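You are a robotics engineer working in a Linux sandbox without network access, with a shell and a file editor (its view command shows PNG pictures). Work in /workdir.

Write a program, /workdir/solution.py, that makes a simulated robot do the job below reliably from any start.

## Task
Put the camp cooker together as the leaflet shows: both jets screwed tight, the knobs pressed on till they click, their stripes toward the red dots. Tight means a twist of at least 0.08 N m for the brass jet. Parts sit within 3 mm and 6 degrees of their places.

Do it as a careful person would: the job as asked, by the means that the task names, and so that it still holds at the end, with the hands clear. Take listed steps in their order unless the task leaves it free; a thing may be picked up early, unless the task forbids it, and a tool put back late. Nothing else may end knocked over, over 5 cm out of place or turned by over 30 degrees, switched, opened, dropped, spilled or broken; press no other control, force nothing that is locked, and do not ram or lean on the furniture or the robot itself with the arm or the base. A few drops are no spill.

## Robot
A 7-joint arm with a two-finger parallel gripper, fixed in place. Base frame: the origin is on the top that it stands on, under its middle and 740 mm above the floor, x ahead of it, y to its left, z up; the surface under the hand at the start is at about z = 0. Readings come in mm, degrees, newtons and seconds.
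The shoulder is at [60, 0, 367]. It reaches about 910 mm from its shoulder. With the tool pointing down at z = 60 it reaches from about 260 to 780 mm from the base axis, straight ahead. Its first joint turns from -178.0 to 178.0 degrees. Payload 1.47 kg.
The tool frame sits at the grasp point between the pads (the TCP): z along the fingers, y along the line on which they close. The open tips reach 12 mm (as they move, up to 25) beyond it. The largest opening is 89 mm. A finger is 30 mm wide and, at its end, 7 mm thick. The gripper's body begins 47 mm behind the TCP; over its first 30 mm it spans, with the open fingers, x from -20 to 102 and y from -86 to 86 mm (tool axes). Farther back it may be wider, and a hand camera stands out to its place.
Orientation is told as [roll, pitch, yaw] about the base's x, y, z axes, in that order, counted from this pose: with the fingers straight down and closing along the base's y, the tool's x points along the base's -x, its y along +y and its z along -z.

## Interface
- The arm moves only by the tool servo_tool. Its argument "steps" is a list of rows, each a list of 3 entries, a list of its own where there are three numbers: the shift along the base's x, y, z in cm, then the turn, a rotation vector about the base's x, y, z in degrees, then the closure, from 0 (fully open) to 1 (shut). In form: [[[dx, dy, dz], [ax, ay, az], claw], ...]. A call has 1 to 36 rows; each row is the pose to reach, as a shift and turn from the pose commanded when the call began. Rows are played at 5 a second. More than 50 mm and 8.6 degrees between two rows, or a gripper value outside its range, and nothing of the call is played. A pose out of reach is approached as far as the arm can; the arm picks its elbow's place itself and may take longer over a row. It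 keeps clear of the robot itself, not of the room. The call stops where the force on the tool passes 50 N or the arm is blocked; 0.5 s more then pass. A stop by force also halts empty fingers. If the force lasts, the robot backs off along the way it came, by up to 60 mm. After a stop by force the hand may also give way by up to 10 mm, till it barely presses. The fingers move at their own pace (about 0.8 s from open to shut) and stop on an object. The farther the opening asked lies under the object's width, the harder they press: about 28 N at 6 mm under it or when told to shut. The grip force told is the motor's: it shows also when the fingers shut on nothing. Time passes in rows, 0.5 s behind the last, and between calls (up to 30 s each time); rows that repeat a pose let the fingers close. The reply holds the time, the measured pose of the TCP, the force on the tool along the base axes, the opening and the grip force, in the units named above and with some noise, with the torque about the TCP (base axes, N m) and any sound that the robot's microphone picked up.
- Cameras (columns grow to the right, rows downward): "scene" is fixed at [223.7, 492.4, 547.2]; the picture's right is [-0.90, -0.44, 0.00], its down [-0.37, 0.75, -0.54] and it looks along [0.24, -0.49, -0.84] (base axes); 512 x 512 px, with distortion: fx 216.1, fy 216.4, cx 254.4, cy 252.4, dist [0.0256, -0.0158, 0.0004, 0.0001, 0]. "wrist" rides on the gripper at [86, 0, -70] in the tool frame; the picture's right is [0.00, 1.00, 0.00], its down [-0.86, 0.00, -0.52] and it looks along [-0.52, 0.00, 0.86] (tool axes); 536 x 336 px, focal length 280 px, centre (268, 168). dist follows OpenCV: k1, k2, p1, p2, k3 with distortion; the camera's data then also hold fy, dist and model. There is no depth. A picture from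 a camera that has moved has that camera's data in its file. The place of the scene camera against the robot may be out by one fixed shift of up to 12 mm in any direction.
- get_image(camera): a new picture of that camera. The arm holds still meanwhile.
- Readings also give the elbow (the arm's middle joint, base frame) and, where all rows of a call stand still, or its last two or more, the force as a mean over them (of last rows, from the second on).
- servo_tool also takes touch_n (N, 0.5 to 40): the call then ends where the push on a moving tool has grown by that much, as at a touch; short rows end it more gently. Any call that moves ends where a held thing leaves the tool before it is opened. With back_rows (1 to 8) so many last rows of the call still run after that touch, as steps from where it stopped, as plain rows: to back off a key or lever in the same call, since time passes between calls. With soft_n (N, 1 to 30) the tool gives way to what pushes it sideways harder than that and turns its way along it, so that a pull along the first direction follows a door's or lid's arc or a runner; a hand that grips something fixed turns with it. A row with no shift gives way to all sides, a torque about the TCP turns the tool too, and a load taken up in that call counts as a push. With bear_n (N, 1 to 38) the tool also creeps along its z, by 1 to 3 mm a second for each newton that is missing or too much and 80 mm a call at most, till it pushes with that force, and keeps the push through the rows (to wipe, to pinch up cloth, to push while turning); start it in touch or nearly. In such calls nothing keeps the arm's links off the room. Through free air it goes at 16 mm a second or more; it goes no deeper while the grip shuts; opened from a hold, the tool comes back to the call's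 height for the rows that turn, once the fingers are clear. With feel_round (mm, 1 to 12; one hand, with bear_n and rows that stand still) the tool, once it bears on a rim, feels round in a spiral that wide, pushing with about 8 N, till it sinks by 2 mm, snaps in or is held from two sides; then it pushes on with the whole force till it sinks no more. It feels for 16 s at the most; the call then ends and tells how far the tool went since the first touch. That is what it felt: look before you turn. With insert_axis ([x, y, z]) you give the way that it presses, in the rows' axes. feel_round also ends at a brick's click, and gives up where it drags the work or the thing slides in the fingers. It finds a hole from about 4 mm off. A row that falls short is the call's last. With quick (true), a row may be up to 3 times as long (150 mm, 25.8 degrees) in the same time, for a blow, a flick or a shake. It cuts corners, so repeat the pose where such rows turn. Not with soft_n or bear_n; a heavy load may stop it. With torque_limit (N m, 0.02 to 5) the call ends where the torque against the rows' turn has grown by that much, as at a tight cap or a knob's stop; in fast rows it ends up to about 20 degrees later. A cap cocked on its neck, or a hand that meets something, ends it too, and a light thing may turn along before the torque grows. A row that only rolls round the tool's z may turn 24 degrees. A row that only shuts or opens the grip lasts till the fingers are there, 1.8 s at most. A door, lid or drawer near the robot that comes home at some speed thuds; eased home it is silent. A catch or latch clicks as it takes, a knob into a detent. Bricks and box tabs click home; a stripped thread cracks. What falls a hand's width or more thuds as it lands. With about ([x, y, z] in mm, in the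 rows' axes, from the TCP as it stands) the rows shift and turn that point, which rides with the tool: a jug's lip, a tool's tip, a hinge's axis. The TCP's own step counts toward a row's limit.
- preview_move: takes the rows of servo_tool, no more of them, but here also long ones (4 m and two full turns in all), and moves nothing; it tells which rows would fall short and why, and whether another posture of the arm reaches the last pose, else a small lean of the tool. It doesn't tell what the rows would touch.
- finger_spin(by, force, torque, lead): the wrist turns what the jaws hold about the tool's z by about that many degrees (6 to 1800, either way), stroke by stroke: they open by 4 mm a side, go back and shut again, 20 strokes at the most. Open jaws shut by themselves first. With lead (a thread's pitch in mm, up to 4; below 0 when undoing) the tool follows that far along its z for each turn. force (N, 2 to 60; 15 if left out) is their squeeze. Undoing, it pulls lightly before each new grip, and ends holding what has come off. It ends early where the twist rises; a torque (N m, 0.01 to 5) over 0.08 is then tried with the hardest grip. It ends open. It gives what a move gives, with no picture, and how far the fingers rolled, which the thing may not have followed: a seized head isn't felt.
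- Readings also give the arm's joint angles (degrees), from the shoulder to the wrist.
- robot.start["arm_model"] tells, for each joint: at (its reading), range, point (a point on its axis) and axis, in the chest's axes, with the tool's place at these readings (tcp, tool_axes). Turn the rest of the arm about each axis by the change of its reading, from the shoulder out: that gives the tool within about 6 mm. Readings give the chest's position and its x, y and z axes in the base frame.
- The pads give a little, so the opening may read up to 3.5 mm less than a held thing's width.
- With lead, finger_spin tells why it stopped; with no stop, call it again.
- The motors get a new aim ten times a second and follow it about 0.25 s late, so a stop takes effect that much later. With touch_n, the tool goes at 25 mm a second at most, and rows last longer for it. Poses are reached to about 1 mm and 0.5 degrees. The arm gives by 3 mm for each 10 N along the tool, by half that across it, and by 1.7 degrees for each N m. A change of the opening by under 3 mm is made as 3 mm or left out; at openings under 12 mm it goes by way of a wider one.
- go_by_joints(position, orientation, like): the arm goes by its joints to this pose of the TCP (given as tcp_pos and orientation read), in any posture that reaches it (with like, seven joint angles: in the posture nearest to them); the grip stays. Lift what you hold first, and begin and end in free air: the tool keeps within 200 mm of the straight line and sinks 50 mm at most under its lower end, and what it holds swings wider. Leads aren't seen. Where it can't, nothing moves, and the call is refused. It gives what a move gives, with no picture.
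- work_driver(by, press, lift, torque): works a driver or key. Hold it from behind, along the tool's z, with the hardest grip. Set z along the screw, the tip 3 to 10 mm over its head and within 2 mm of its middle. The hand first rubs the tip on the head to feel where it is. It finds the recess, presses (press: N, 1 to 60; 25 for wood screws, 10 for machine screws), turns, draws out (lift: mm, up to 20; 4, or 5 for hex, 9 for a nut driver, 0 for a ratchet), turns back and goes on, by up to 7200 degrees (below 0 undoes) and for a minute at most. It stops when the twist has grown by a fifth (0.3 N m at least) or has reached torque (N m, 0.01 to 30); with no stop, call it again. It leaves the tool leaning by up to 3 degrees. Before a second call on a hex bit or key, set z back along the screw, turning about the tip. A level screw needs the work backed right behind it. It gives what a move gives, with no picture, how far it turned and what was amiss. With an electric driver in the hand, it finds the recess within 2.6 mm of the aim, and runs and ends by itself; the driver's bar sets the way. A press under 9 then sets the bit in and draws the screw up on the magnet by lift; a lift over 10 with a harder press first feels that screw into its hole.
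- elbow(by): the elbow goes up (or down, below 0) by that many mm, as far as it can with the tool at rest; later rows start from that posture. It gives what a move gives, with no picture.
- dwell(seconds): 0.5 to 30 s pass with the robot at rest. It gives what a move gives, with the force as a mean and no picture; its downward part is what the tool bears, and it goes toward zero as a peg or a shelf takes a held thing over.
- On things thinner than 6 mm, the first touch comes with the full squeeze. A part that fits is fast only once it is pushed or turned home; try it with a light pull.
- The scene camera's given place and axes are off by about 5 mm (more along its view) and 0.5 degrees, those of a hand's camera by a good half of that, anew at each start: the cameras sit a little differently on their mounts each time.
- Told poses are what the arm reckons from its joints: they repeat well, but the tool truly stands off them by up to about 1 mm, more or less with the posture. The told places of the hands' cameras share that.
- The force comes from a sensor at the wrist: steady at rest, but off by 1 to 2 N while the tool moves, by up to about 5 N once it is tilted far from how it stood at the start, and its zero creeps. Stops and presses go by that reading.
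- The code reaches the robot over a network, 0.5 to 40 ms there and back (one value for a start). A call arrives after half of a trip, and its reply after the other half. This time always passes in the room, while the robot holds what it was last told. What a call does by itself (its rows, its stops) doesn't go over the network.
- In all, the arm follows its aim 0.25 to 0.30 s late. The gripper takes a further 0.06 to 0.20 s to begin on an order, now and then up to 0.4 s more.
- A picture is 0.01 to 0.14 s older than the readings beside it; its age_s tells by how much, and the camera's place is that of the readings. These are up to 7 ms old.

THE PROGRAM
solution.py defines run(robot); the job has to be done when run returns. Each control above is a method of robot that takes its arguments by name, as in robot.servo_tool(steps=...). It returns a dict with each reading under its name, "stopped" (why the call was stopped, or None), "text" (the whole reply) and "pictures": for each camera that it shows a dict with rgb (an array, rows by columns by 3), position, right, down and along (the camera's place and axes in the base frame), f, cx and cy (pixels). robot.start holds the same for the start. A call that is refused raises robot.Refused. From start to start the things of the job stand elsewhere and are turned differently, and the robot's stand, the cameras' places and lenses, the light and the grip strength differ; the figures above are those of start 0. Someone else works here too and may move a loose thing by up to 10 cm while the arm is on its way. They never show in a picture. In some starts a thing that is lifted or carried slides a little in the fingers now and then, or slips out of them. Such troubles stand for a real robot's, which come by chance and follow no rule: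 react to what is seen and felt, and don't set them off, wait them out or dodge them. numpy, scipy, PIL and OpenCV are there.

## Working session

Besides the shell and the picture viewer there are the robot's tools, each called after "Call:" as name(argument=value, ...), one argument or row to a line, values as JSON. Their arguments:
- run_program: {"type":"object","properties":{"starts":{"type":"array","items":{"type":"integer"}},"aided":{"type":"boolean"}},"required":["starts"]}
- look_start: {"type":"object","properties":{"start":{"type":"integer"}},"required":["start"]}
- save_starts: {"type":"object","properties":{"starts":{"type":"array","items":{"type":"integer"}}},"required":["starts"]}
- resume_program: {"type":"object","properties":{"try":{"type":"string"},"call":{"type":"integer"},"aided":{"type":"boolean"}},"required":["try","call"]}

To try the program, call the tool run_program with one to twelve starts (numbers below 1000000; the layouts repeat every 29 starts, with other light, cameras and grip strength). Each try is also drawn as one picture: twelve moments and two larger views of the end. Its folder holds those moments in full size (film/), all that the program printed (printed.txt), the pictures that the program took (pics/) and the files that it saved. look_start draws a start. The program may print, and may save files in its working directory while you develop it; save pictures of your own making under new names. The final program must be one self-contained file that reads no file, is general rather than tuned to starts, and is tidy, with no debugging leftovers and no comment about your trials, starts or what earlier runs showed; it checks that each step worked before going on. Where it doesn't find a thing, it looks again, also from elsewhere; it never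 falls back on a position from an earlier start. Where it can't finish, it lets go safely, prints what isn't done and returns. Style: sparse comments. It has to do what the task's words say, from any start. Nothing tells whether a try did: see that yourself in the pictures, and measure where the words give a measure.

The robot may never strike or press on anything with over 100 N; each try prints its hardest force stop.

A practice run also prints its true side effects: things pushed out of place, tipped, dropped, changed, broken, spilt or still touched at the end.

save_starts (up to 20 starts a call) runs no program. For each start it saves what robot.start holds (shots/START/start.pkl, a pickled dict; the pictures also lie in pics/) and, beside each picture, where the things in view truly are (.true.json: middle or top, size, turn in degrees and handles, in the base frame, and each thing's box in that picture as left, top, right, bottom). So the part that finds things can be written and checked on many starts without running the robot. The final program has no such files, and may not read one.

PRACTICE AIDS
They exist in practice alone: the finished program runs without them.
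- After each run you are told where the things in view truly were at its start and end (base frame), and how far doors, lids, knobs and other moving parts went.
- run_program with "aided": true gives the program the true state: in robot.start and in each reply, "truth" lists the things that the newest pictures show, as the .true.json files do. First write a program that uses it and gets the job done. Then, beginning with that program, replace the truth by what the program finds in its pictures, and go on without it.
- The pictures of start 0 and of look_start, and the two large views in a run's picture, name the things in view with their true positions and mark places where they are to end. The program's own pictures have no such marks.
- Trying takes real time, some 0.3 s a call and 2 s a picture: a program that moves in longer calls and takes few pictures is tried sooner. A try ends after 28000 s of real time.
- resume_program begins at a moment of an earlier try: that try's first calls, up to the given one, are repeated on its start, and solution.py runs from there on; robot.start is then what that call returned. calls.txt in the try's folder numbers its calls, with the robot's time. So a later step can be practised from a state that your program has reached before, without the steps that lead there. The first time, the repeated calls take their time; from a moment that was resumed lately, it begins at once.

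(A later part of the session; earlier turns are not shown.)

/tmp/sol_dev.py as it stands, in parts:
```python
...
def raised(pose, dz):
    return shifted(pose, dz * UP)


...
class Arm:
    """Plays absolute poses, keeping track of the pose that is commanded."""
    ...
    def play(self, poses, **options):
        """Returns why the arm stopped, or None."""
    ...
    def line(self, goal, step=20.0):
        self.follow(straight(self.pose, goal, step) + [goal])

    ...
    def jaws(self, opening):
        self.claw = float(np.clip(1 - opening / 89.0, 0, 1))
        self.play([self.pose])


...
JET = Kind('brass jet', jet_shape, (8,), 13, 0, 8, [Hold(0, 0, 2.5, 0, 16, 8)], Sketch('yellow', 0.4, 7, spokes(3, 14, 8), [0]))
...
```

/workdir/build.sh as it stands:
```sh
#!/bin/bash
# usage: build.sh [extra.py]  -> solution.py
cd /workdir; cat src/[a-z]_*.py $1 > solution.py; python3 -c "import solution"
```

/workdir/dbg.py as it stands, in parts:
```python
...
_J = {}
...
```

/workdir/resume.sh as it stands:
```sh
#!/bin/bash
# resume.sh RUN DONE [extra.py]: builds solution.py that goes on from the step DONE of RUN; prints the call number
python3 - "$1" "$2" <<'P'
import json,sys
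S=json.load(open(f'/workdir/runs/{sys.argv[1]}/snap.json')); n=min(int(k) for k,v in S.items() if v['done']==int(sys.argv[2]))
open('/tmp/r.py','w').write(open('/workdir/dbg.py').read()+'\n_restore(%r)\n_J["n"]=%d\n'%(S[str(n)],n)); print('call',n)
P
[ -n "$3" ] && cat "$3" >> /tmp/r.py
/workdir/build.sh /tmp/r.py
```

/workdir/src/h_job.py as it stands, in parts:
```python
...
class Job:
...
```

```bash
cd /workdir && cat src/h_job.py
```

```text
# ---------------------------------------------------------------- the job

STEPS = ([(kind, upright(x, y, z, yaw)) for kinds, y, z, yaw in (
    ((JET, JET), BURNER_Y, 69, 0), ((DISH, DISH), BURNER_Y, DECK, 0), (RINGS, BURNER_Y, 57.3, 0), (CAPS, BURNER_Y, 84.7, 0),
    ((SUPPORT, SUPPORT), BURNER_Y, DECK, 0), ((KNOB, KNOB), SPINDLE_Y, 57.5, 90)) for kind, x in zip(kinds, SIDES)]
    + [(SHIELD, upright(x, y, DECK, yaw)) for x, y, yaw in SLOTS])
OFFSETS = np.array([(x, y, 0) for x in np.arange(-4, 4.1, 0.4) for y in np.arange(-5.2, 5.3, 0.4)])
# A load: its kind, its frame in the tool's, its width, and the pose in which it was taken.
Load = namedtuple('Load', 'kind held width source')


class Job:
    def __init__(self, robot):
        self.robot, self.arm = robot, Arm(robot)
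        self.mount, self.case, self.leaflet = np.zeros(9), None, None
        self.loose, self.table, self.rack, self.ruled_out = [], [], [], []
        self.todo, self.done = list(STEPS), []
        self.load, self.astray = None, None
        self.lost, self.fresh, self.hemmed_in = True, False, False

    def look(self):
        view = View(self.robot.get_image(camera='wrist')['pictures']['wrist'], self.arm.tool, self.arm.width)
        view.correct(self.mount)
        return view

    def blocks(self, without=None):
        rows = [np.array(STAND_BLOCKS, float)] + [blocks_at(RACK_BLOCKS, frame) for frame in self.rack]
        rows += [blocks_at(part.kind.blocks, part.frame) for part in self.loose if part is not without]
        if self.case:
            rows += [blocks_at(CASE_BLOCKS, self.case)] + [blocks_at(kind.blocks, self.case * seat) for kind, seat in self.done]
        if self.leaflet:
            rows.append(blocks_at(LEAFLET_BLOCKS, self.leaflet))
        return np.vstack(rows)

    def missing(self):
        """The kinds of the parts whose places aren't known."""
        kinds = [kind for kind, _ in self.todo]
        known = [part.kind for part in (*self.loose, self.load) if part]
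        return [kind for kind in kinds if kinds.count(kind) > known.count(kind)]

    def travel(self, goal):
        """A load goes slowly, low and over bare table, so that it comes to no harm if it slips."""
        arm, load, blocks = self.arm, self.load, self.blocks()
        centre, points, gait = np.zeros(3), hand_points(max(arm.width, 89 * (1 - arm.claw))), EMPTY
        if load:
            centre, points = load.held.place(BODIES[load.kind].middle), np.vstack([points, load.held.place(load.kind.points)])
            gait = LADEN._replace(over=LADEN.over + load.kind.sag, berth=LADEN.berth + max(load.kind.half))
        elif self.astray is not None:
            blocks = np.vstack([blocks, (*self.astray[:2], 0, 0, 0, 110, ground(self.case, self.astray) + 85)])
        gait = gait._replace(floor=max([gait.floor] + [kind.height + 30 for kind in self.missing()]))
        arm.glide(route(arm.pose, eased(goal), centre, points, blocks, gait), gait.step)

    # ------------------------------------------------------------ looking round

    def look_round(self):
        """Pictures of the whole table from above: an outer arc and an inner one."""
        arm, views = self.arm, []
        side = 1 if polar(arm.tool.p)[1] < 0 else -1
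        arm.follow(rise(arm.pose, 370))
        for radius, z, lean, bearings in ((470, 370, -28, np.linspace(-76, 76, 5)), (390, 330, -5, np.linspace(70, -70, 5))):
            for bearing in side * bearings:
                arm.hop(Pose(from_polar(radius, bearing, z), bearing, lean))
                views.append(self.look())
        return views

    def look_from(self, pose):
        self.travel(raised(pose, max(clear_height(pose, hand_points(self.arm.width), self.blocks(), EMPTY) - pose.p[2], 0)))
        return self.look()

    def look_at(self, point):
        """Close pictures of a point from several sides."""
        bearing, side, views = polar(point)[1], -100 if twist(self.arm.pose) < -30 else 100, []
        for heading, lean, height in ((side, -10, 170), (0, -20, 190), (0, 10, 130), (-side, -10, 170)):
            R = axes(bearing + heading, lean)
            camera, sight = R @ [86, 0, -70], R @ [-0.39, 0, 0.93]
            views.append(self.look_from(Pose(point + sight * (height + camera[2]) / sight[2] - camera, bearing + heading, lean)))
        return views

    def look_at_case(self, case):
        """The pictures also tell how the camera sits on its mount."""
        views = self.look_at(case.p + DECK * UP)
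        found = [(view, frame) for view in views for frame, merit in [find_case([view], [case])] if merit > 0.25]
        if len(found) < 3:
            raise Trouble('the cooker does not show clearly')
        views, frames = zip(*found)
        self.case, self.mount = calibrate(case_shape, frames, views)
        return list(views)

    def survey(self):
        """Finds the cooker, the leaflet and the parts that are still to be fitted."""
        self.arm.jaws(89)
        views = self.look_round()
        top = TopView(views, (150, -500), (850, 500))
        guesses = [peak * upright(0, 0, 0, yaw) * upright(0, -BURNER_Y) for _, peak in top.peaks(SOCKETS, 2) for yaw in (0, 180)]
        case, merit = find_case(views, guesses + [self.case] * bool(self.case))
        if merit < 0.2:
            raise Trouble('the cooker was not found')
        settled = self.mount.any() and close_to(case, self.case, 5, 1.5)
        self.case = self.case if settled else case
        self.leaflet = self.find_leaflet(top)
        if not settled:
            views += self.look_at_case(case)
            for view in views:
                view.correct(self.mount)
        top = TopView(views, (-150, -800), (850, 800))
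        self.loose = find_parts(top, [kind for kind, _ in self.todo], self.open_table(top), self.ruled_out)
        self.table += [part.frame.p for part in self.loose] + [self.case.p]
        if self.leaflet:
            self.table += list(self.leaflet.place([(-200, 60, 0), (200, 60, 0)]))
        self.rack += [part.frame for part in self.loose if part.kind is SHIELD]
        self.lost, self.fresh = False, True
        if len(self.loose) == len(self.todo):
            self.astray = None

    def find_leaflet(self, top):
        x = top.points[..., 0]
        peaks = top.peaks(LEAFLET, 1, (x > 400) & (x < 680) & self.open_table(top, leaflet=False))
        return peaks[0][1] if peaks else self.leaflet

    def open_table(self, top, leaflet=True):
        points = np.insert(top.points, 2, 0, axis=-1)
        taken = np.all(np.abs(self.case.local(points)[..., :2]) < [186, 110], axis=-1)
        taken |= (points[..., 0] < 130) & (np.abs(points[..., 1] - 42) < 167)
        if leaflet and self.leaflet:
            x, y, _ = np.moveaxis(self.leaflet.local(points), -1, 0)
            taken |= (np.abs(x) < 212) & (y > 0)
        return ~taken

    def find_again(self, part, view):
        """Where the part is now; it may have been moved a little way."""
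        kind = part.kind
        fits = [fit(kind.shape, part.frame * upright(0, aside), [view], (5, 5, 0, 0, 0, 6 * bool(kind.symmetry)), reaches)
                for aside in (0, -2, 2) for reaches in ((10, 7, 5, 3, 2, 1.5), (4, 3, 2, 1.5))]
        frame, share = max(fits, key=lambda found: found[1])
        unmoved = close_to(part.frame, frame, 4.5 if kind is SHIELD else 3, 2.5)
        if share > (0.42 if unmoved else 0.6) and (kind is not KNOB or stripe_light(frame, [view]) > 0.4):
            return frame
        if kind is SHIELD:
            if share > 0.3 and self.fresh:
                return frame
            raise Lost('the shields are not where they were')
        top = TopView([view], part.frame.p[:2] - 190, part.frame.p[:2] + 190)
        others = [other.frame.p for other in self.loose if other is not part]
        found = [new.frame for new in find_parts(top, [kind] * 4, self.open_table(top), self.ruled_out)
                 if all(np.linalg.norm((new.frame.p - p)[:2]) > 15 for p in others)]
        if not found:
            self.ruled_out.append(part)
            raise Lost(f'the {kind.name} is not where it was')
        return min(found, key=lambda frame: np.linalg.norm(frame.p - part.frame.p))

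    def spot(self, views, point, reach):
        (kind, seat), known = self.todo[0], self.loose + [Part(kind, self.case * seat) for kind, seat in self.done]
        return find_stray(kind, views, point, reach, self.case, known, self.case * seat)

    def seek(self, kind, point):
        """Looks closely round a point, and again where the part seems to lie; returns (merit, frame, views)."""
        for reach in (210, 40):
            views = self.look_at(point * [1, 1, 0] + (ground(self.case, point) + 10) * UP)
            merit, frame = self.spot(views, point, reach)
            point, before = frame.place(BODIES[kind].middle) if frame else point, point
            if np.linalg.norm((point - before)[:2]) < 45:
                break
        return merit, frame, views

    def search(self, kind):
        """Finds a part that has fallen or gone missing, however it lies; one that stands ready is noted as loose."""
        self.arm.jaws(89)
        merit, frame, views = (0, None, []) if self.astray is None else self.seek(kind, self.astray)
        if merit < 1.25:
            _, guess = self.spot(self.look_round(), np.array([300.0, 0, 0]), 800)
            if guess:
                merit, frame, views = max((merit, frame, views), self.seek(kind, guess.p), key=lambda found: found[0])
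        if merit < 0.8:
            raise Trouble(f'no {kind.name} was found')
        racked = kind is SHIELD and any(np.linalg.norm(frame.p - slot.p) < 45 for slot in self.rack)
        self.astray, rest = frame.place(BODIES[kind].middle), RACK_FLOOR * racked
        if frame.tilt < 9 and abs(frame.p[2] - rest) < 3.5:
            self.loose.append(Part(kind, measure(kind, upright(*frame.p[:2], rest, frame.yaw), views)[0]))
            self.astray = None
        return frame

    # ------------------------------------------------------------ taking a part

    def choose(self, kind, seat):
        parts = [part for part in self.loose if part.kind is kind]
        plans = [plan_seating(part, seat, self.blocks(part)) for part in parts]
        if kind is SHIELD and all(plan.hold is None for plan in plans):
            plans = [plan_move(part, seat, self.blocks(part), kind.spare_holds, kind.leans) for part in parts]
        elif kind is not SHIELD and min(plan.cost for plan in plans) > 2 * DETOUR:
            plans += [plan_detour(part, seat, self.blocks(part), self.table) for part in parts]
        return min(plans, key=lambda plan: plan.cost)

    def approach(self, kind, seat):
        """Stands over a part of the kind, and returns a plan that fits where the part is seen now."""
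        for _ in range(4):
            plan = self.choose(kind, seat)
            if plan.hold is None:
                return plan
            self.arm.claw = 1 - (plan.hold.width + kind.slack) / 89
            pose = grasp_pose(plan.hold, plan.part.frame, plan.take, plan.lean)
            self.travel(side_look(plan.part.frame) if kind is SHIELD else raised(pose, 65))
            part = Part(kind, self.find_again(plan.part, self.look()))
            self.loose = [part if other is plan.part else other for other in self.loose]
            if close_to(plan.part.frame, part.frame, 8, 10):
                return plan._replace(part=part)
        raise Trouble(f'the {kind.name} is seen in a different place each time')

    def take(self, plan):
        kind, pose = plan.part.kind, grasp_pose(plan.hold, plan.part.frame, plan.take, plan.lean)
        if kind is SHIELD:
            self.travel(raised(pose, 70))
        self.arm.line(raised(pose, kind.height - plan.hold.tips + 8))
        self.grip(plan)

    def shut(self, kind, frame, width, tolerance=2.5):
        """Shuts the fingers on a part at the frame."""
        arm = self.arm
        arm.jaws(80 * (width > 80))
        arm.play([arm.pose])
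        if abs(arm.width - width) > tolerance:
            raise Trouble(f'the {kind.name} was not gripped')
        self.load = Load(kind, arm.tool.inverse() * frame, arm.width, arm.pose)

    def grip(self, plan):
        """Goes down over the part, grips it, sees how it sits in the fingers and lifts it."""
        arm, (kind, before) = self.arm, plan.part
        pose = grasp_pose(plan.hold, before, plan.take, plan.lean)
        self.loose, self.astray, self.fresh = [part for part in self.loose if part is not plan.part], before.p, False
        if arm.touch(pose, 3):
            raise Lost(f'something is in the way of the {kind.name}')
        self.shut(kind, before, plan.hold.width)
        view = self.look()
        after, share = fit(kind.shape, before, [view], (1, 1, 0, 0, 0, 2 * bool(kind.symmetry)), (6, 4, 3, 2, 1.5))
        first, second, meant = view.tool.local(before.p), view.tool.local(after.p), tool_at(pose).inverse() * before
        x, _, z = first if share < 0.6 else second if abs(second[0] - first[0]) > 1.5 else (first + second) / 2
        self.load = self.load._replace(held=arm.tool.inverse() * view.tool * Frame(np.array([x, meant.p[1], z]), meant.R))
        away = max(0, 8 - gap(np.array(STAND_BLOCKS, float), before.place(kind.points)))
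        arm.line(raised(shifted(pose, away * unit(polar(pose.p)[1])), 26 if kind is SHIELD else 5), 8)

    def let_go(self):
        """Opens a little and draws back upward; returns the frame at which the part was left."""
        arm, load = self.arm, self.load
        frame, self.load = arm.tool * load.held, None
        self.astray = frame.place(BODIES[load.kind].middle)
        arm.jaws(load.width + load.kind.slack)
        top = frame.place(load.kind.points)[:, 2].max()
        arm.play(straight(arm.pose, raised(arm.pose, max(top + 6 - lowest(arm.pose, hand_points(arm.width)), 0)), 10))
        return frame

    def set_down(self, pose):
        self.travel(raised(pose, 40))
        self.arm.touch(raised(pose, -4), 3)
        return self.let_go()

    # ------------------------------------------------------------ fitting a part

    def pose_at(self, seat, heading, lean):
        """The tool's pose, near the given heading and lean, that stands the held part at the seat."""
        kind, held = self.load.kind, self.load.held
        R = axes(heading, lean) @ held.R
        lean -= np.degrees(np.arcsin(R[:, 2] @ unit(heading)))
        if kind.symmetry:
            heading -= wrap(Frame(seat.p, R).yaw - seat.yaw, kind.symmetry)
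        return Pose(seat.p - axes(heading, lean) @ held.p, heading, lean)

    def holding(self):
        return self.load is not None and self.arm.width > max(self.load.width - 2.5, 0.8)

    def check_load(self, view):
        """The part may have slid down or swung aside in the fingers."""
        load, tool = self.load, self.arm.tool
        if not self.holding():
            raise Trouble(f'the {load.kind.name} slipped out of the fingers')
        pads = upright(*tool.place([0, 0, 15]), self.arm.pose.heading)
< truncated lines 277-308 >
...e(f'the {self.load.kind.name} meets nothing at its seat')
            height, push = arm.tool.p[2] - aim.p[2], (arm.force - calm) * [1, 1, 0]
            if not 2 < height < self.load.kind.entry - 1.2 or np.linalg.norm(push) < 0.7:
                break
            aim = aim._replace(p=arm.tool.p - height * UP + 0.8 * push / np.linalg.norm(push))
            arm.follow([raised(aim, height)] * 2)
        return height

    def lower(self, pose):
        """Lowers the held part into its seat; where it catches, tries the likeliest offset not yet tried."""
        arm, kind = self.arm, self.load.kind
        R = turn('z', pose.heading)
        likely = np.exp(-0.5 * ((OFFSETS / [1.5, 2.5 if kind is SHIELD else 1.2, 1]) ** 2).sum(1))
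        height = kind.entry + 7
        for _ in range(16):
            aim = shifted(pose, R @ OFFSETS[likely.argmax()])
            arm.line(raised(aim, height))
            caught = self.sink(aim)
            if caught < min(kind.entry / 2, 5 + kind.sag):
                return
            reached = (arm.tool.p - pose.p) @ R
            likely *= 1 - 0.9 * np.exp(-0.5 * (((OFFSETS - reached) / [0.8, 1.5 if kind is SHIELD else 0.8, np.inf]) ** 2).sum(1))
            height = max(caught, kind.entry) + 3
            arm.follow([raised(arm.pose, height - caught)])
        raise Trouble(f'the {kind.name} does not go into its seat')

    def thread(self, pose):
        """Feels the held part onto its stud or spindle."""
        arm, kind = self.arm, self.load.kind
        for offset in ((0, 0), (3, 0), (-3, 0), (0, 3), (0, -3)):
            arm.line(shifted(pose, turn('z', pose.heading) @ [*offset, kind.entry + 4]), 8)
            found = arm.feel()
            if not self.holding():
                raise Trouble(f'the {kind.name} slipped out of the fingers')
            aside, height = np.linalg.norm((arm.tool.p - pose.p)[:2]), arm.tool.p[2] - pose.p[2]
            if found and aside < 5.5 and -4 < height < 5.5 or arm.touch(raised(arm.pose, kind.entry + 4 - height), 1.5, 8):
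                return
        raise Trouble(f'the {kind.name} does not go onto its seat')

    def screw(self, place):
        """Grips the jet by its top, so that the fingertips stay off the burner as it goes down."""
        arm, self.load, self.astray = self.arm, None, place.p
        for tips in (9, 7.5, 6.5, 6.5, 6.5):
            arm.jaws(25)
            arm.line(Pose(np.array([*arm.pose.p[:2], place.p[2] + tips + finger_reach(16)]), arm.pose.heading, 0.0))
            reply = arm.read(self.robot.finger_spin(by=720, lead=1.0, torque=0.12))
            arm.aim, arm.claw = arm.tool, 1 - arm.width / 89
            if 'twist' in (reply['stopped'] or ''):
                self.note_done()
                arm.jaws(34)
                return arm.follow(rise(arm.pose, arm.pose.p[2] + 40))
        raise Trouble('the jet does not get tight')

    def press(self):
        """Presses the knob on; if no click was heard, a light pull tells whether it is fast."""
        arm, pose = self.arm, self.arm.pose
        for depth in range(1, 20):
            if 'snap' in arm.heard or arm.force[2] > 41 or arm.play([raised(pose, -depth)]):
                break
        arm.line(pose, 4)
        if 'snap' not in arm.heard and not arm.touch(raised(pose, 8), 1, 6):
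            raise Trouble('the knob does not click')

    def note_done(self):
        self.done.append(self.todo.pop(0))
        self.astray = None

    def seat(self, plan, seat):
        arm, kind = self.arm, plan.part.kind
        heading = plan.seat.yaw + plan.leave + plan.hold.heading
        self.travel(raised(self.pose_at(self.case * seat, heading, plan.lean), kind.entry + kind.sag + 20))
        view = self.look()
        self.check_load(view)
        self.check_case(view)
        arm.heard, place = '', self.case * seat
        if kind is SHIELD:
            self.gauge(self.pose_at(place, heading, plan.lean))
        (self.thread if kind in (JET, KNOB) else self.lower)(self.pose_at(place, heading, plan.lean))
        if kind is JET:
            return self.screw(place)
        if kind is KNOB:
            self.press()
        self.let_go()
        self.note_done()
        arm.follow(rise(arm.pose, arm.pose.p[2] + 35))
        if kind is not KNOB and not self.looks_seated(kind, place):
            self.todo.insert(0, self.done.pop())
            self.astray = place.p
            raise Trouble(f'the {kind.name} does not seem to sit in its place')

    def looks_seated(self, kind, place):
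        if kind is SHIELD:
            outward = place.R[:, 1] * np.sign((place.p - self.case.p) @ place.R[:, 1])
            return face_tint(place, self.look_from(shifted(self.arm.pose, 65 * outward))) > 0.1
        frame, share = fit(kind.shape, place, [self.look()], (3, 3, 0, 0, 0, 4 * bool(kind.symmetry)), (8, 5, 3, 2, 1.5))
        return share > 0.4 and close_to(place, frame, 2.7, 5)

    def steady(self, seat):
        """Where a shield has tipped to one side of its slot, a finger eases its bead back."""
        arm, place, opening = self.arm, self.case * seat, 28
        plan = plan_move(Part(SHIELD, place), place, self.blocks(), [Hold(0, 0, 75, 0, opening - SHIELD.slack, 0)], SHIELD.leans)
        if plan.hold is None:
            return
        over = raised(grasp_pose(plan.hold, place, plan.take, plan.lean), 50)
        arm.claw = 1 - opening / 89
        self.travel(over)
        view, beyond, side = self.look(), 1.4, 0
        self.check_case(view)
        place = self.case * seat
        low = grasp_pose(plan.hold, place, plan.take, plan.lean)
        for _ in range(6):
            aside = bead_offset(place, view)
            if aside is None or abs(aside) < 4:
                return
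            beyond, side = beyond + 0.8 * side * np.sign(aside), np.sign(aside)
            arm.line(raised(low, 15))
            if not arm.touch(low, 4):
                arm.line(shifted(low, -side * (opening / 2 - 3 + beyond) * place.R[:, 1]), 1)
                arm.line(low, 3)
            arm.line(over)
            view = self.look()

    # ------------------------------------------------------------ setting a fallen part right

    def load_points(self):
        return np.vstack([hand_points(self.arm.width), self.load.held.place(BODIES[self.load.kind].corners)])

    def leave_on_table(self, lean, turned):
        pose = plan_rest(self.arm.tool.p, lean, turned, self.load_points(), self.blocks(), self.table)
        if pose is None:
            raise Trouble('there is no free spot on the table')
        self.travel(raised(pose, 45)._replace(lean=max(lean, -10)))
        arm, over = self.arm, self.arm.pose
        if lean < -30:
            arm.hop(over)
        arm.line(raised(pose, 20))
        arm.touch(raised(pose, -4))
        self.let_go()
        arm.line(raised(over, 30))

    def stand_up(self, part):
        arm, regrip = self.arm, plan_regrip(part, self.blocks())
        if regrip.pose is None or self.hemmed_in:
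            self.hemmed_in = False
            return self.drag(part)
        arm.claw = 1 - (regrip.width + 14) / 89
        self.travel(raised(regrip.pose, BODIES[part.kind].size / 2 + 15))
        if arm.touch(regrip.pose, 2) and arm.tool.p[2] > regrip.pose.p[2] + 2.5:
            self.hemmed_in = True
            raise Trouble(f'something is in the way of the fallen {part.kind.name}')
        self.shut(*part, regrip.width, 5)
        if arm.touch(raised(arm.pose, 12), 3, 10):
            self.let_go()
            raise Trouble(f'the fallen {part.kind.name} is caught')
        self.leave_on_table(regrip.lean, regrip.twist)

    def drag(self, part):
        """Draws a part away from what it lies against or too close to."""
        arm, (pose, way) = self.arm, plan_drag(part, self.blocks())
        arm.claw = 1.0
        self.travel(raised(pose, 30))
        arm.touch(raised(pose, -8), 1.5, 3)
        arm.wipe(shifted(arm.pose, way))
        arm.follow(rise(arm.pose, arm.pose.p[2] + 70))
        self.astray = part.frame.place(BODIES[part.kind].middle) + way

    def move_clear(self, part):
        self.loose, self.astray = [other for other in self.loose if other is not part], part.frame.p
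        self.arm.jaws(89)
        merit, frame, _ = self.seek(part.kind, part.frame.p)
        if merit < 0.8:
            self.ruled_out.append(part)
            raise Lost(f'the {part.kind.name} is not where it was')
        self.drag(Part(part.kind, frame))

    def take_by_edges(self, frame, pose, side):
        """The fingers open only just wide enough, so one first sweeps the bead along while the other rides over the plate."""
        arm, to_bead = self.arm, side * unit(pose.heading + 90)
        low = shifted(pose, 2.8 * UP + 4 * to_bead)._replace(roll=-2.0 * side)
        self.travel(raised(low, 15))
        arm.touch(low, 1.5, 3)
        arm.line(shifted(low, -7 * to_bead), 2)
        arm.line(shifted(pose, 4 * UP - 0.5 * to_bead), 2)
        arm.touch(raised(arm.pose, -8), 1, 3)
        arm.line(raised(arm.pose, 0.8))
        self.shut(SHIELD, frame, 85)
        arm.line(raised(arm.pose, 12), 3)

    def lean_on_wall(self):
        """Leans the shield that is held by its edges against the cooker, with its bead hooked over the slot's rim."""
        arm, pose, out = self.arm, wall_pose(self.case), self.case.R[:, 0]
        uphill = -6 * tool_at(pose).R[:, 1]
        self.travel(shifted(pose, 25 * UP + 20 * out))
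        arm.line(shifted(pose, uphill + 8 * out), 5)
        arm.touch(shifted(pose, uphill - 8 * out), 1, 2)
        arm.touch(shifted(arm.pose, out - uphill), 1, 3)
        self.load, self.astray = None, self.case.place([WALL + 15, WALL_Y, 0])
        arm.jaws(89)
        arm.line(shifted(arm.pose, 30 * out + 2 * UP), 3)
        arm.line(Pose(arm.pose.p + 110 * UP, pose.heading, 0.0))

    def take_leaning(self, frame, seat):
        """Pushes the shield upright by its bead, stands it clear of the wall and takes a deep grip; returns the plan."""
        arm, out = self.arm, self.case.R[:, 0]
        bead, foot = (upright(*frame.place(z * UP)[:2], 0, frame.yaw) for z in (82, 0))
        plan = plan_seating(Part(SHIELD, shifted(foot, 25 * out)), seat, self.blocks())
        if plan.hold is None:
            raise Trouble('there is no room to grip the leaning shield')

        def pose(place, tips):
            return grasp_pose(plan.hold._replace(tips=tips), place, plan.take, plan.lean)

        arm.claw = 1 - 22 / 89
        self.travel(pose(bead, 100))
        arm.touch(pose(bead, SLOT_TOP + 2), 1.5, 3)
        arm.line(pose(shifted(foot, 7 * out), SLOT_TOP + 3), 3)
        arm.line(pose(foot, SLOT_TOP + 3), 3)
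        arm.jaws(14)
        arm.touch(pose(foot, 63), 1.5, 3)
        self.shut(SHIELD, foot, 6)
        arm.line(pose(foot, 67), 3)
        arm.line(pose(plan.part.frame, 67), 5)
        arm.touch(pose(plan.part.frame, 59), 1, 2)
        self.load = None
        arm.jaws(15)
        self.grip(plan)
        return plan

    def rescue_shield(self, frame, seat):
        """Does the next thing that a fallen shield needs to get clear, lean against the cooker, and be seated from there."""
        foot, top = self.case.local(frame.place([0 * UP, 82 * UP]))
        if frame.tilt < 30 and top[0] < WALL < foot[0] - 16 and max(abs(foot[1] - WALL_Y), abs(top[1] - WALL_Y)) < 25:
            return self.seat(self.take_leaning(frame, self.case * seat), seat)
        cost, pose, side = plan_edge_grip(frame, self.blocks())
        if abs(frame.tilt - 89) > 6 or cost == np.inf:
            return self.drag(Part(SHIELD, frame))
        self.take_by_edges(frame, pose, side)
        if side < 0:
            return self.leave_on_table(0.0, 100 * np.sign(twist(pose) or 1))
        self.lean_on_wall()

    def rescue(self, kind, seat):
        frame, place = self.search(kind), self.case * seat
        off = place.inverse() * frame
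        if self.astray is None:
            return
        aside = np.linalg.norm(off.place(BODIES[kind].middle)[:2])
        in_place = aside < (7.5 if kind is SHIELD else 3.5) and off.tilt < 8 and abs(wrap(off.yaw, kind.symmetry or 1)) < 6
        if in_place and kind is JET and off.p[2] < 5.5:
            self.arm.claw = 1 - 25 / 89
            self.travel(Pose(place.p + 50 * UP, polar(place.p)[1], 0.0))
            self.screw(place)
        elif in_place and kind not in (JET, KNOB) and off.p[2] < 3:
            self.note_done()
        elif kind is SHIELD:
            self.rescue_shield(frame, seat)
        else:
            self.stand_up(Part(kind, frame))

    # ------------------------------------------------------------ the order of work

    def advance(self):
        """Does the next thing that the next part needs."""
        kind, seat = self.todo[0]
        if self.lost:
            return self.survey()
        if self.astray is not None or all(part.kind is not kind for part in self.loose):
            return self.rescue(kind, seat)
        place = self.case * seat
        plan = self.approach(kind, place)
        if plan.hold is None:
            return self.move_clear(plan.part)
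        self.take(plan)
        if plan.seat is place:
            return self.seat(plan, seat)
        frame = self.set_down(self.pose_at(plan.seat, plan.seat.yaw + plan.leave + plan.hold.heading, plan.lean))
        self.loose, self.astray = self.loose + [Part(kind, upright(*frame.p[:2], 0, frame.yaw))], None

    def free_hand(self):
        """After a trouble: puts down what is held, or notes where it fell, and rises."""
        arm = self.arm
        arm.untangle()
        if self.holding() and self.load.kind is SHIELD and np.linalg.norm(arm.tool.p - self.load.source.p) > 30:
            self.leave_on_table(0.0, 0.0)
        elif self.holding():
            arm.play(rise(arm.pose, arm.pose.p[2] + 10))
            self.set_down(self.load.source)
        elif self.load:
            self.astray, self.load = arm.tool.place(self.load.held.p), None
        elif arm.claw == 1:
            arm.jaws(arm.width + 12)
        arm.play(rise(arm.pose, arm.pose.p[2] + 50 * (arm.pose.p[2] < 200)))


def run(robot):
    job, trouble, attempts = Job(robot), None, 0
    while job.todo and attempts < 14:
        left = len(job.todo)
        try:
            if trouble:
                job.free_hand()
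            trouble = None
            job.advance()
        except (Trouble, robot.Refused) as error:
            trouble = error
            job.lost |= isinstance(error, Lost)
        attempts = 0 if len(job.todo) < left else attempts + 1
    try:
        job.free_hand()
        for seat in [seat for kind, seat in job.done if kind is SHIELD]:
            job.steady(seat)
    except (Trouble, robot.Refused):
        job.arm.jaws(job.arm.width + 15)
    job.arm.play(rise(job.arm.pose, 300))
    if job.todo:
        print('Not done:', ', '.join(kind.name for kind, _ in job.todo), f'({trouble})' if trouble else '')
```

```bash
cd /workdir && cat > /tmp/y.py <<'E'
def _run(robot):
    arm = Arm(robot); arm.claw = 1 - arm.width / 89
    def yaw():
        robot.get_image(camera='wrist')
        return [(t['centre'], t['yaw']) for t in _J['truth'] if t['name'] == JET.name and t['centre'][2] > 50]
    print('free', [robot.dwell(seconds=1)['wrist_torque'][2] for _ in range(3)], yaw(), arm.tool.p, arm.width)
    arm.jaws(0); arm.play([arm.pose] * 3); p = arm.pose
    print('width', arm.width)
    for k in range(0, 16):
        arm.play([p._replace(heading=p.heading - 3 * k)] * 2); r = robot.dwell(seconds=1)
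        print(k, r['orientation'][2], r['wrist_torque'][2], r['width'], r['finger_force'], yaw() if k % 3 == 0 else '', r.get('heard', ''))
        if abs(r['wrist_torque'][2]) > 0.2: break
    arm.jaws(30); print(yaw()); arm.line(raised(arm.pose, 40)); _J['job'] = Job(robot); _J['job'].todo = []
E
cat dbg.py | head -80; sed -n 70,80p runs/075_start97/calls.txt | cut -c1-400
```

```text
# ======== development log (not part of the final file)
np.set_printoptions(precision=1, suppress=True, linewidth=200)
import pickle as _pk, traceback as _tb, time as _time
_J = {}
_L = []
def _log(*a): _L.append(' '.join(map(str, ('[%d #%d %.0fs]' % (_J.get('n', 0), _J.get('pic', 0), _J.get('t', 0)), *a))))
def _wrap(cls, name, after=None, before=None):
    f = getattr(cls, name) if isinstance(cls, type) else cls[name]
    def g(*a, **k):
        if before: before(*a, **k)
        r = f(*a, **k)
        if after: after(r, *a, **k)
        return r
    setattr(cls, name, g) if isinstance(cls, type) else cls.__setitem__(name, g)
class _R:
    Refused = None
    def __init__(s, r): s.r = r; s.start = r.start; s.Refused = r.Refused
    def __getattr__(s, name):
        def call(**k):
            _J['n'] = _J.get('n', 0) + 1
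            o = getattr(s.r, name)(**k); _J['t'] = o.get('t', _J.get('t', 0))
            if name == 'get_image': _J['pic'] = _J.get('pic', 0) + 1
            if 'truth' in o: _J['truth'] = o['truth']
            if 'joint angles' in o: _J['last'] = o
            st = o.get('stopped')
            so = [l for l in o['text'].split('\n') if l.startswith('stops so far')]
            if so and so != _J.get('so'): _J['so'] = so; _log('STOP FORCE', so[0][13:], name, (st or '')[:70], o['tcp_pos'], o['joint angles'], o['wrist_force'])
            if name == 'finger_spin': _log('spin', o['tcp_pos'], st and st[:60], o.get('fingers rolled'), o.get('strokes'), o['wrist_torque'], o['width'])
            elif (st and 'changed by as much' not in st and 'sank' not in st) or 'out of reach' in o['text']: _log('STOP', name, st, o['tcp_pos'], o['wrist_force'], o['joint angles'], o['text'][-150:].replace('\n', '|') if not st else '')
            if 'heard' in o: _log('heard', o['heard'], o['wrist_force'])
            return o
        return call
def _fit_log(r, shape, frame, views, spread, *a, **k):
    if _J.get('fit'):
        d = frame.inverse() * r[0]; ax = views[0].tool.R
        _log('   ', _J['fit'], (r[0].p - frame.p) @ ax, Rotation.from_matrix(r[0].R @ frame.R.T).as_rotvec(degrees=True) @ ax, '%.2f' % r[1])
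_wrap(globals(), 'fit', _fit_log)
def _tag(name):
    f = getattr(Job, name)
    def g(*a, **k):
        old = _J.get('fit'); _J['fit'] = name
        try: return f(*a, **k)
        finally: _J['fit'] = old
    setattr(Job, name, g)
for _n in ('grip', 'check_load', 'check_case', 'lean_on_wall'): _tag(_n)
def _mute(name):
    f = globals()[name]
    def g(*a, **k):
        old = _J.get('fit'); _J['fit'] = None
        try: return f(*a, **k)
        finally: _J['fit'] = old
    globals()[name] = g
_mute('find_stray'); _mute('find_parts'); _mute('find_case')
def _plan_log(p, job, kind, seat):
    if p.hold is None: return _log('NO PLAN TROUBLE', kind.name, p.part.frame.p)
    a, b = grasp_pose(p.hold, p.part.frame, p.take, p.lean), grasp_pose(p.hold, p.seat, p.leave, p.lean)
    _log(kind.name.upper(), p.part.frame.p[:2], 'cost %.0f lean %d' % (p.cost, p.lean), 'detour' * (p.seat is not seat), *['r%d b%d t%d' % (*polar(q.p), twist(q)) for q in (a, b)])
_wrap(Job, 'choose', _plan_log)
def _touch_log(r, arm, goal, *a, **k):
    if r: _log('    touch', arm.tool.p - goal.p, arm.force, 'w', arm.width)
_wrap(Arm, 'touch', _touch_log)
_wrap(Job, 'thread', lambda r, job, pose: _log('    felt', (job.arm.tool.p - pose.p) @ turn('z', pose.heading)))
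_wrap(Job, 'take', lambda r, job, plan: _log('    width', job.arm.width))
_wrap(Job, 'survey', lambda r, job: _log('SURVEY', len(job.loose), 'of', len(job.todo), job.case.p, '%.1f' % job.case.yaw, job.mount, job.leaflet and job.leaflet.p))
_wrap(Job, '__init__', lambda r, job, robot: _J.update(job=job))
def _trouble(s, *a): Exception.__init__(s, *a); _log('TROUBLE', *a)
Trouble.__init__ = _trouble
_KINDS = {k.name: k for k in (JET, DISH, *RINGS, *CAPS, SUPPORT, KNOB, SHIELD)}
_SNAP = {}
def _f(f): return f and (f.p.tolist(), f.R.tolist())
def _F(f): return f and Frame(np.array(f[0]), np.array(f[1]))
def _snap(job, *a):
    _SNAP[_J.get('n', 0)] = dict(mount=job.mount.tolist(), case=_f(job.case), leaflet=_f(job.leaflet), loose=[(p.kind.name, _f(p.frame)) for p in job.loose],
        table=[p.tolist() for p in job.table], rack=[_f(f) for f in job.rack], done=len(job.done), claw=job.arm.claw)
_wrap(Job, 'advance', before=lambda job: job.case and job.astray is None and _snap(job))
_tag('looks_seated')
_wrap(globals(), 'face_tint', lambda r, place, view: _log('FACE %.2f' % r, view.sees(place.place([[(x, 0, z) for x in range(-60, 61, 5)] for z in (44, 118)])).sum(1), place.local(view.camera.p)))
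_wrap(Job, 'find_again', lambda r, job, part, view: _log('    again', part.frame.local(r.p), '%.1f' % (r.yaw - part.frame.yaw)))
70 124.3 s servo_tool
71 125.5 s servo_tool
72 126.4 s servo_tool
73 175.4 s finger_spin
74 176.2 s servo_tool
75 177.2 s servo_tool
76 233.2 s finger_spin
77 234.4 s servo_tool
78 235.8 s servo_tool
79 238.3 s servo_tool
80 241.5 s servo_tool
```

```bash
cd /workdir && sed -n 80,140p dbg.py; ./resume.sh 075_start97 0 /tmp/y.py
```

```text
_wrap(Job, 'find_again', lambda r, job, part, view: _log('    again', part.frame.local(r.p), '%.1f' % (r.yaw - part.frame.yaw)))
_wrap(globals(), 'bead_offset', lambda r, place, view: _log('      bead', r, [(place.local(c), t) for c, t in _near(SHIELD, place.p)]))
def _near(kind, p):
    T = sorted([t for t in _J.get('truth', []) if t['name'] == kind.name], key=lambda t: np.linalg.norm(np.array(t['centre']) - p))
    return [(np.array(t['centre']), t['tilt']) for t in T[:1]]
_wrap(Job, 'seek', lambda r, job, kind, *a: _log('SEEK', kind.name, '%.2f' % r[0], *([r[1].place(BODIES[kind].middle), 'tilt %.0f' % r[1].tilt, _near(kind, r[1].p)] if r[1] else [])))
_wrap(globals(), 'plan_regrip', lambda r, *a: _log('REGRIP cost %.0f' % r.cost, *([r.pose.p, 'tw %.0f' % twist(r.pose), r.pose.lean, '->', r.lean, '%.0f' % r.twist] if r.pose else [])))
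_wrap(globals(), 'plan_rest', lambda r, *a: _log('  rest', r and (r.p, round(twist(r)))))
_wrap(Job, 'drag', before=lambda *a: _log('DRAG'))
_wrap(Job, 'take_by_edges', before=lambda job, f, pose, side: _log('EDGES', side, '%.0f' % twist(pose)))
_wrap(Job, 'lean_on_wall', lambda r, job: _log('LEANS'))
_wrap(Job, 'take_leaning', before=lambda job, f, s: _log('LEANS take', job.case.local(f.p)))
def _restore(d):
    survey = Job.survey
    def first(job):
        Job.survey = survey; job.lost = False
        job.mount, job.case, job.leaflet = np.r_[d['mount'], 0, 0, 0][:9], _F(d['case']), _F(d['leaflet'])
        job.loose = [Part(_KINDS[n], _F(f)) for n, f in d['loose']]; job.table = [np.array(p) for p in d['table']] + list(job.leaflet.place([(-200, 60, 0), (200, 60, 0)])); job.rack = [_F(f) for f in d['rack']]
        job.done, job.todo, job.arm.claw = list(STEPS[:d['done']]), list(STEPS[d['done']:]), d['claw']
    Job.survey = first
_run = run
def run(robot):
    t0 = _time.process_time()
    try: _run(_R(robot))
    except Exception: print(_tb.format_exc()[-600:])
    __import__('json').dump(_SNAP, open('snap.json', 'w'))
    open('log.txt', 'w').write('\n'.join(_L))
    print('\n'.join([l[:110] for l in _L if any(w in l for w in ('TROUBLE', 'FORCE', 'SURVEY', 'detour', 'SEEK', 'REGRIP', 'DRAG', 'EDGES', 'LEANS'))][:_J.get('lines', 18)]))
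    print('END', _J['t'], 'todo', [k.name for k, _ in _J['job'].todo])
    _log('END cpu %.0f' % (_time.process_time() - t0))
call 54
```

Call:
resume_program(
  try="075_start97",
  call=76,
  aided=true,
)

```text
start 97: the program ran to its end; ended at 282 s after 47 calls; force stops 0; side effects: none; picture: runs/078_start97/film.png
truly, at the start (base frame, mm): cooker case middle [335.0, -26.0, 39.0], turned -102.0 degrees; drip dish middle [181.0, 431.0, 7.0], turned -44.0 degrees; large burner ring middle [479.0, -547.0, 17.0], turned -86.0 degrees; large burner cap middle [237.0, -459.0, 8.0], turned 170.0 degrees; pan support middle [177.0, 283.0, 31.0], turned -32.0 degrees; drip dish middle [436.0, -311.0, 7.0], turned -92.0 degrees; small burner ring middle [340.0, -357.0, 17.0], turned -75.0 degrees; small burner cap middle [271.0, -315.0, 8.0], turned -91.0 degrees; pan support middle [151.0, -337.0, 31.0], turned 84.0 degrees; wind shield middle [362.0, 260.0, 49.0], turned -88.0 degrees; wind shield middle [404.0, 262.0, 49.0], turned -88.0 degrees; wind shield middle [446.0, 263.0, 49.0], turned -88.0 degrees; wind shield middle [488.0, 265.0, 49.0], turned -88.0 degrees; gas knob middle [267.0, -550.0, 13.0], turned 84.0 degrees; gas knob middle [536.0, -337.0, 13.0], turned 13.0 degrees; shield rack middle [423.0, 263.0, 13.0], turned -88.0 degrees
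truly, at the end (base frame, mm): cooker case middle [335.0, -26.0, 39.0], turned -102.0 degrees; drip dish middle [181.0, 431.0, 7.0], turned -44.0 degrees; large burner cap middle [237.0, -459.0, 8.0], turned 170.0 degrees; pan support middle [177.0, 283.0, 31.0], turned -32.0 degrees; small burner cap middle [271.0, -315.0, 8.0], turned -91.0 degrees; pan support middle [151.0, -337.0, 31.0], turned 84.0 degrees; wind shield middle [362.0, 260.0, 49.0], turned -88.0 degrees; wind shield middle [404.0, 262.0, 49.0], turned -88.0 degrees; wind shield middle [446.0, 263.0, 49.0], turned -88.0 degrees; wind shield middle [488.0, 265.0, 49.0], turned -88.0 degrees; brass jet middle [364.0, 57.0, 76.0], turned -38.0 degrees; gas knob middle [267.0, -550.0, 13.0], turned 84.0 degrees; shield rack middle [423.0, 263.0, 13.0], turned -88.0 degrees; cooker leaflet middle [658.0, -80.0, 133.0], turned -89.0 degrees
free [-0.01, -0.01, -0.01] [([364.0, 57.0, 76.0], -24.0)] [364.4  56.7 100. ] 24.7
width 15.6
0 -170.3 -0.02 15.6 27.4 [([364.0, 57.0, 76.0], -24.0)] 
1 -173.2 -0.06 15.6 28.0  
2 -176.3 -0.02 15.6 28.0  
3 -179.0 -0.05 15.6 27.7 [([364.0, 57.0, 76.0], -24.0)] 
4 177.9 0.01 15.6 27.8  
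5 174.9 0.0 15.6 28.1  
6 172.0 0.02 15.6 27.9 [([364.0, 57.0, 76.0], -30.0)] 
7 168.8 0.01 15.6 27.8  
8 166.1 0.02 15.6 27.9  
9 163.1 0.05 15.6 27.9 [([364.0, 57.0, 76.0], -38.0)] 
10 160.2 0.14 15.6 28.3  
11 157.1 0.09 15.6 28.4  
12 154.2 0.18 15.6 27.9 [([364.0, 57.0, 76.0], -38.0)] 
13 151.1 0.16 15.6 28.1  
14 148.0 0.09 16.0 27.7  
15 145.0 0.07 16.0 28.5 [([364.0, 57.0, 76.0], -38.0)] 
[([364.0, 57.0, 76.0], -38.0)]

END 282.2 todo []
```

```bash
cd /workdir && grep -n -i "spin" runs/075_start*/log.txt | cut -c1-220; cat verdict.py
```

```text
runs/075_start101/log.txt:11:[74 #17 174s] spin [319.8, 118.9, 101.1] None 720.0 6 [0.02, 0.04, 0.0] 24.6
runs/075_start101/log.txt:12:[77 #17 232s] spin [320.0, 119.2, 98.9] the twist at the wrist rose to the torque asked for 692.0 7 [0.02, 0.0, 0.02] 24.6
runs/075_start101/log.txt:22:[98 #20 310s] spin [306.5, -39.8, 100.9] None 720.0 6 [0.02, -0.01, 0.0] 24.6
runs/075_start101/log.txt:23:[101 #20 368s] spin [306.2, -40.4, 99.3] None 720.0 7 [0.03, -0.01, 0.0] 24.6
runs/075_start101/log.txt:24:[104 #20 382s] spin [306.2, -40.1, 99.6] the twist at the wrist rose to the torque asked for 1.0 2 [0.01, 0.0, 0.01] 24.6
runs/075_start102/log.txt:33:[193 #37 394s] spin [284.0, 82.5, 100.6] None 720.0 6 [0.01, 0.15, 0.01] 24.4
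runs/075_start102/log.txt:34:[196 #37 452s] spin [283.8, 82.7, 99.5] the twist at the wrist rose to the torque asked for 700.0 7 [-0.07, 0.17, 0.02] 24.4
runs/075_start102/log.txt:44:[214 #40 529s] spin [273.7, -77.3, 101.2] None 720.0 6 [-0.09, 0.19, 0.01] 24.4
runs/075_start102/log.txt:45:[217 #40 578s] spin [273.5, -77.0, 99.1] the twist at the wrist rose to the torque asked for 666.0 6 [-0.08, 0.1, 0.01] 24.4
runs/075_start103/log.txt:11:[71 #17 171s] spin [294.3, 145.5, 102.0] None 720.0 6 [-0.01, 0.02, 0.0] 24.4
runs/075_start103/log.txt:12:[74 #17 228s] spin [295.0, 146.0, 99.5] the twist at the wrist rose to the torque asked for 692.0 7 [0.06, 0.01, 0.0] 24.4
runs/075_start103/log.txt:22:[92 #20 302s] spin [293.5, -14.1, 100.9] None 720.0 6 [0.06, 0.05, 0.0] 24.8
runs/075_start103/log.txt:23:[95 #20 358s] spin [293.2, -14.1, 99.7] None 720.0 6 [0.05, 0.05, -0.01] 24.4
runs/075_start103/log.txt:24:[98 #20 371s] spin [293.3, -14.2, 101.3] the twist at the wrist rose to the torque asked for 1.0 2 [0.02, 0.1, 0.0] 23.8
runs/075_start104/log.txt:11:[71 #17 170s] spin [370.0, 179.6, 101.0] None 720.0 6 [0.0, -0.04, 0.01] 24.4
runs/075_start104/log.txt:12:[74 #17 227s] spin [369.9, 179.5, 98.8] the twist at the wrist rose to the torque asked for 700.0 7 [-0.01, -0.01, 0.0] 24.4
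runs/075_start104/log.txt:27:[119 #22 349s] spin [391.1, 20.6, 100.6] None 720.0 5 [-0.01, -0.03, -0.01] 24.4
runs/075_start104/log.txt:28:[122 #22 406s] spin [391.8, 21.5, 99.5] the twist at the wrist rose to the torque asked for 686.0 6 [0.0, -0.02, 0.0] 24.4
runs/075_start105/log.txt:11:[77 #17 176s] spin [373.8, 241.8, 100.7] None 720.0 5 [-0.05, -0.05, 0.0] 24.4
runs/075_start105/log.txt:12:[80 #17 234s] spin [373.1, 242.0, 98.3] the twist at the wrist rose to the torque asked for 681.0 6 [-0.06, -0.08, 0.0] 24.4
runs/075_start105/log.txt:27:[119 #22 354s] spin [376.3, 81.9, 101.3] None 720.0 6 [0.0, -0.07, 0.0] 24.8
runs/075_start105/log.txt:28:[122 #22 405s] spin [376.3, 81.6, 99.2] None 720.0 6 [0.01, -0.04, 0.0] 24.4
runs/075_start105/log.txt:29:[125 #22 418s] spin [376.1, 81.7, 100.4] the twist at the wrist rose to the torque asked for 2.0 2 [0.05, 0.0, 0.0] 24.4
runs/075_start106/log.txt:11:[76 #17 178s] spin [303.0, 159.5, 100.4] None 720.0 6 [-0.02, -0.02, 0.0] 24.8
runs/075_start106/log.txt:12:[79 #17 235s] spin [303.1, 159.7, 98.6] the twist at the wrist rose to the torque asked for 701.0 7 [-0.02, 0.03, 0.0] 24.5
runs/075_start106/log.txt:22:[103 #20 322s] spin [294.1, -0.1, 100.9] None 720.0 6 [-0.01, 0.05, 0.0] 24.5
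runs/075_start106/log.txt:23:[106 #20 378s] spin [293.8, -0.1, 98.8] the twist at the wrist rose to the torque asked for 701.0 7 [-0.02, 0.0, 0.0] 24.5
runs/075_start97/log.txt:11:[73 #17 175s] spin [364.0, 56.8, 100.3] None 720.0 6 [0.0, 0.03, -0.01] 24.7
runs/075_start97/log.txt:12:[76 #17 233s] spin [364.6, 56.8, 100.0] the twist at the wrist rose to the torque asked for 697.0 7 [0.02, -0.02, -0.01] 24.7
runs/075_start97/log.txt:22:[96 #20 316s] spin [331.1, -99.6, 101.5] None 720.0 6 [0.04, -0.01, -0.01] 24.7
runs/075_start97/log.txt:23:[99 #20 367s] spin [331.4, -99.9, 99.0] None 720.0 6 [0.06, -0.02, -0.01] 24.3
runs/075_start97/log.txt:24:[102 #20 380s] spin [331.4, -99.6, 101.5] the twist at the wrist rose to the torque asked for 1.0 2 [0.03, -0.03, -0.02] 24.3
--
19-- always settle after go_by_joints before a picture (run 025_5 calibration error). mover also moves non-target parts -> floor 40 for loads; travel high if parts unaccounted
20:- start 5: force spikes 100-230 N inside finger_spin on jets (resume 025_start5 call 92), and >50 N on knob/spindle touches; reply text has 'stops so far'. ed.py = sub/cut helpers
21:- CAUSE of spin spikes: fingertips scraping boss top (8/8 at TCP<=95.5, 0/16 at >=99) -> screw with TCP>=98.5 (run 033)
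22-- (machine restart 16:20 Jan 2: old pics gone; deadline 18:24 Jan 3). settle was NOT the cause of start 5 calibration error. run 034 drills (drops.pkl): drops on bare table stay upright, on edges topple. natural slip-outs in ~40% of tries
23-- ./py <<E runs a script in /workdir. track wrap bug fixed
24-- run 036: feel_round(4, bear_n 9, insert_axis down) seats jets 6/6 and knobs 3/3 from 3 mm off in 5-10 s; an engaged jet lifts the case -> open before rising. start 0 jet slip-out ended lying
25-- run 037: shields DO slip out and fall flat (start 3, 2 slip-outs in one try). seated part must be in blocks before check travel. share thresholds too strict (dark start 4). show.py cols scale RUN:#k,-1
--
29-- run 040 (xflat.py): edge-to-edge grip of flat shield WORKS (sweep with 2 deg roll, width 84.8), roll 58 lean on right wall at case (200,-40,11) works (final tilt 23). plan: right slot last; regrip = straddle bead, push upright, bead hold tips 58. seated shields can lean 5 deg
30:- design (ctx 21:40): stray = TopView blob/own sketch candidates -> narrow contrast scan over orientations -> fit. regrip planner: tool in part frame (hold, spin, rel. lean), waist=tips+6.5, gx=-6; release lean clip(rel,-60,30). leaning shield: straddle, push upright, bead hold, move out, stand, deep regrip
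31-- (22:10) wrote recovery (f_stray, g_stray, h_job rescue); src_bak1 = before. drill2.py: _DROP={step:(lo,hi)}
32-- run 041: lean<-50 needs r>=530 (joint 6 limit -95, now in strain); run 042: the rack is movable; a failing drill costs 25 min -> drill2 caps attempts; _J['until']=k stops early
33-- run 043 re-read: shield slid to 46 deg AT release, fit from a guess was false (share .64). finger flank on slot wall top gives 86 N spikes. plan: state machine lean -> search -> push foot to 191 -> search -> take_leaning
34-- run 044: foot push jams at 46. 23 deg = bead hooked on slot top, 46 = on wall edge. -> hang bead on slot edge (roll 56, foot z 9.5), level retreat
_MID = {JET: 76, DISH: 62, RINGS[0]: 74, RINGS[1]: 74, CAPS[0]: 93, CAPS[1]: 93, SUPPORT: 86, KNOB: 70, SHIELD: 97.7}
_run2 = _run
def _run(robot):
    _run2(robot)
    job = _J['job']
    if "truth" not in robot.start or job.case is None: return
    n, T = len(_L), []
    for k in (0, 1):
        job.arm.hop(eased(Pose(job.case.p + 330 * UP - 60 * unit(polar(job.case.p)[1]) + 90 * (2 * k - 1) * job.case.R[:, 0], polar(job.case.p)[1], -10)))
        job.look(); T += _J['truth']
    out = []
    def near(kind, p): return min([t for t in T if t['name'] == kind.name], key=lambda t: np.linalg.norm(t['centre'] - p), default=None)
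    pairs = [(np.array([*s.p[:2], _MID[k]]), near(k, job.case.place([*s.p[:2], _MID[k]]))) for k, s in STEPS[2:12]]
    pairs = [(a, np.array(t['centre'], float)) for a, t in pairs if t and np.linalg.norm(t['centre'] - job.case.place(a)) < 9]
    if len(pairs) > 3:
        x = least_squares(lambda x: np.concatenate([(upright(x[0], x[1], 0, x[2]).place(a) - b)[:2] for a, b in pairs]), [*job.case.p[:2], job.case.yaw], loss='soft_l1').x
        job.case = upright(x[0], x[1], 0, x[2])
    for i, (kind, seat) in enumerate(STEPS):
        p = job.case.place([*seat.p[:2], _MID[kind]])
        c = sorted([t for t in T if t['name'] == kind.name], key=lambda t: np.linalg.norm(t['centre'] - p))
        if not c or kind is JET and np.linalg.norm(c[0]['centre'] - p) > 50:
            out += ['%d unseen' % i] * (kind not in (JET, *RINGS)); continue
        e = (c[0]['centre'] - p) @ job.case.R; yaw = wrap(c[0]["yaw"] - job.case.yaw - seat.yaw * (kind is not KNOB), kind.symmetry or 1)
        if np.linalg.norm(e[:2]) > 2.6 or abs(e[2]) > 1.4 or c[0]['tilt'] > 4 or abs(yaw) > 3.5:
            out.append('%d %s %s tilt %d yaw %.0f' % (i, kind.name, e, c[0]['tilt'], yaw))
    print('tilts', [t['tilt'] for t in {tuple(t['centre']): t for t in T if t['name'] == SHIELD.name}.values()])
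    print('VERDICT', '; '.join(out) or 'all right')
```

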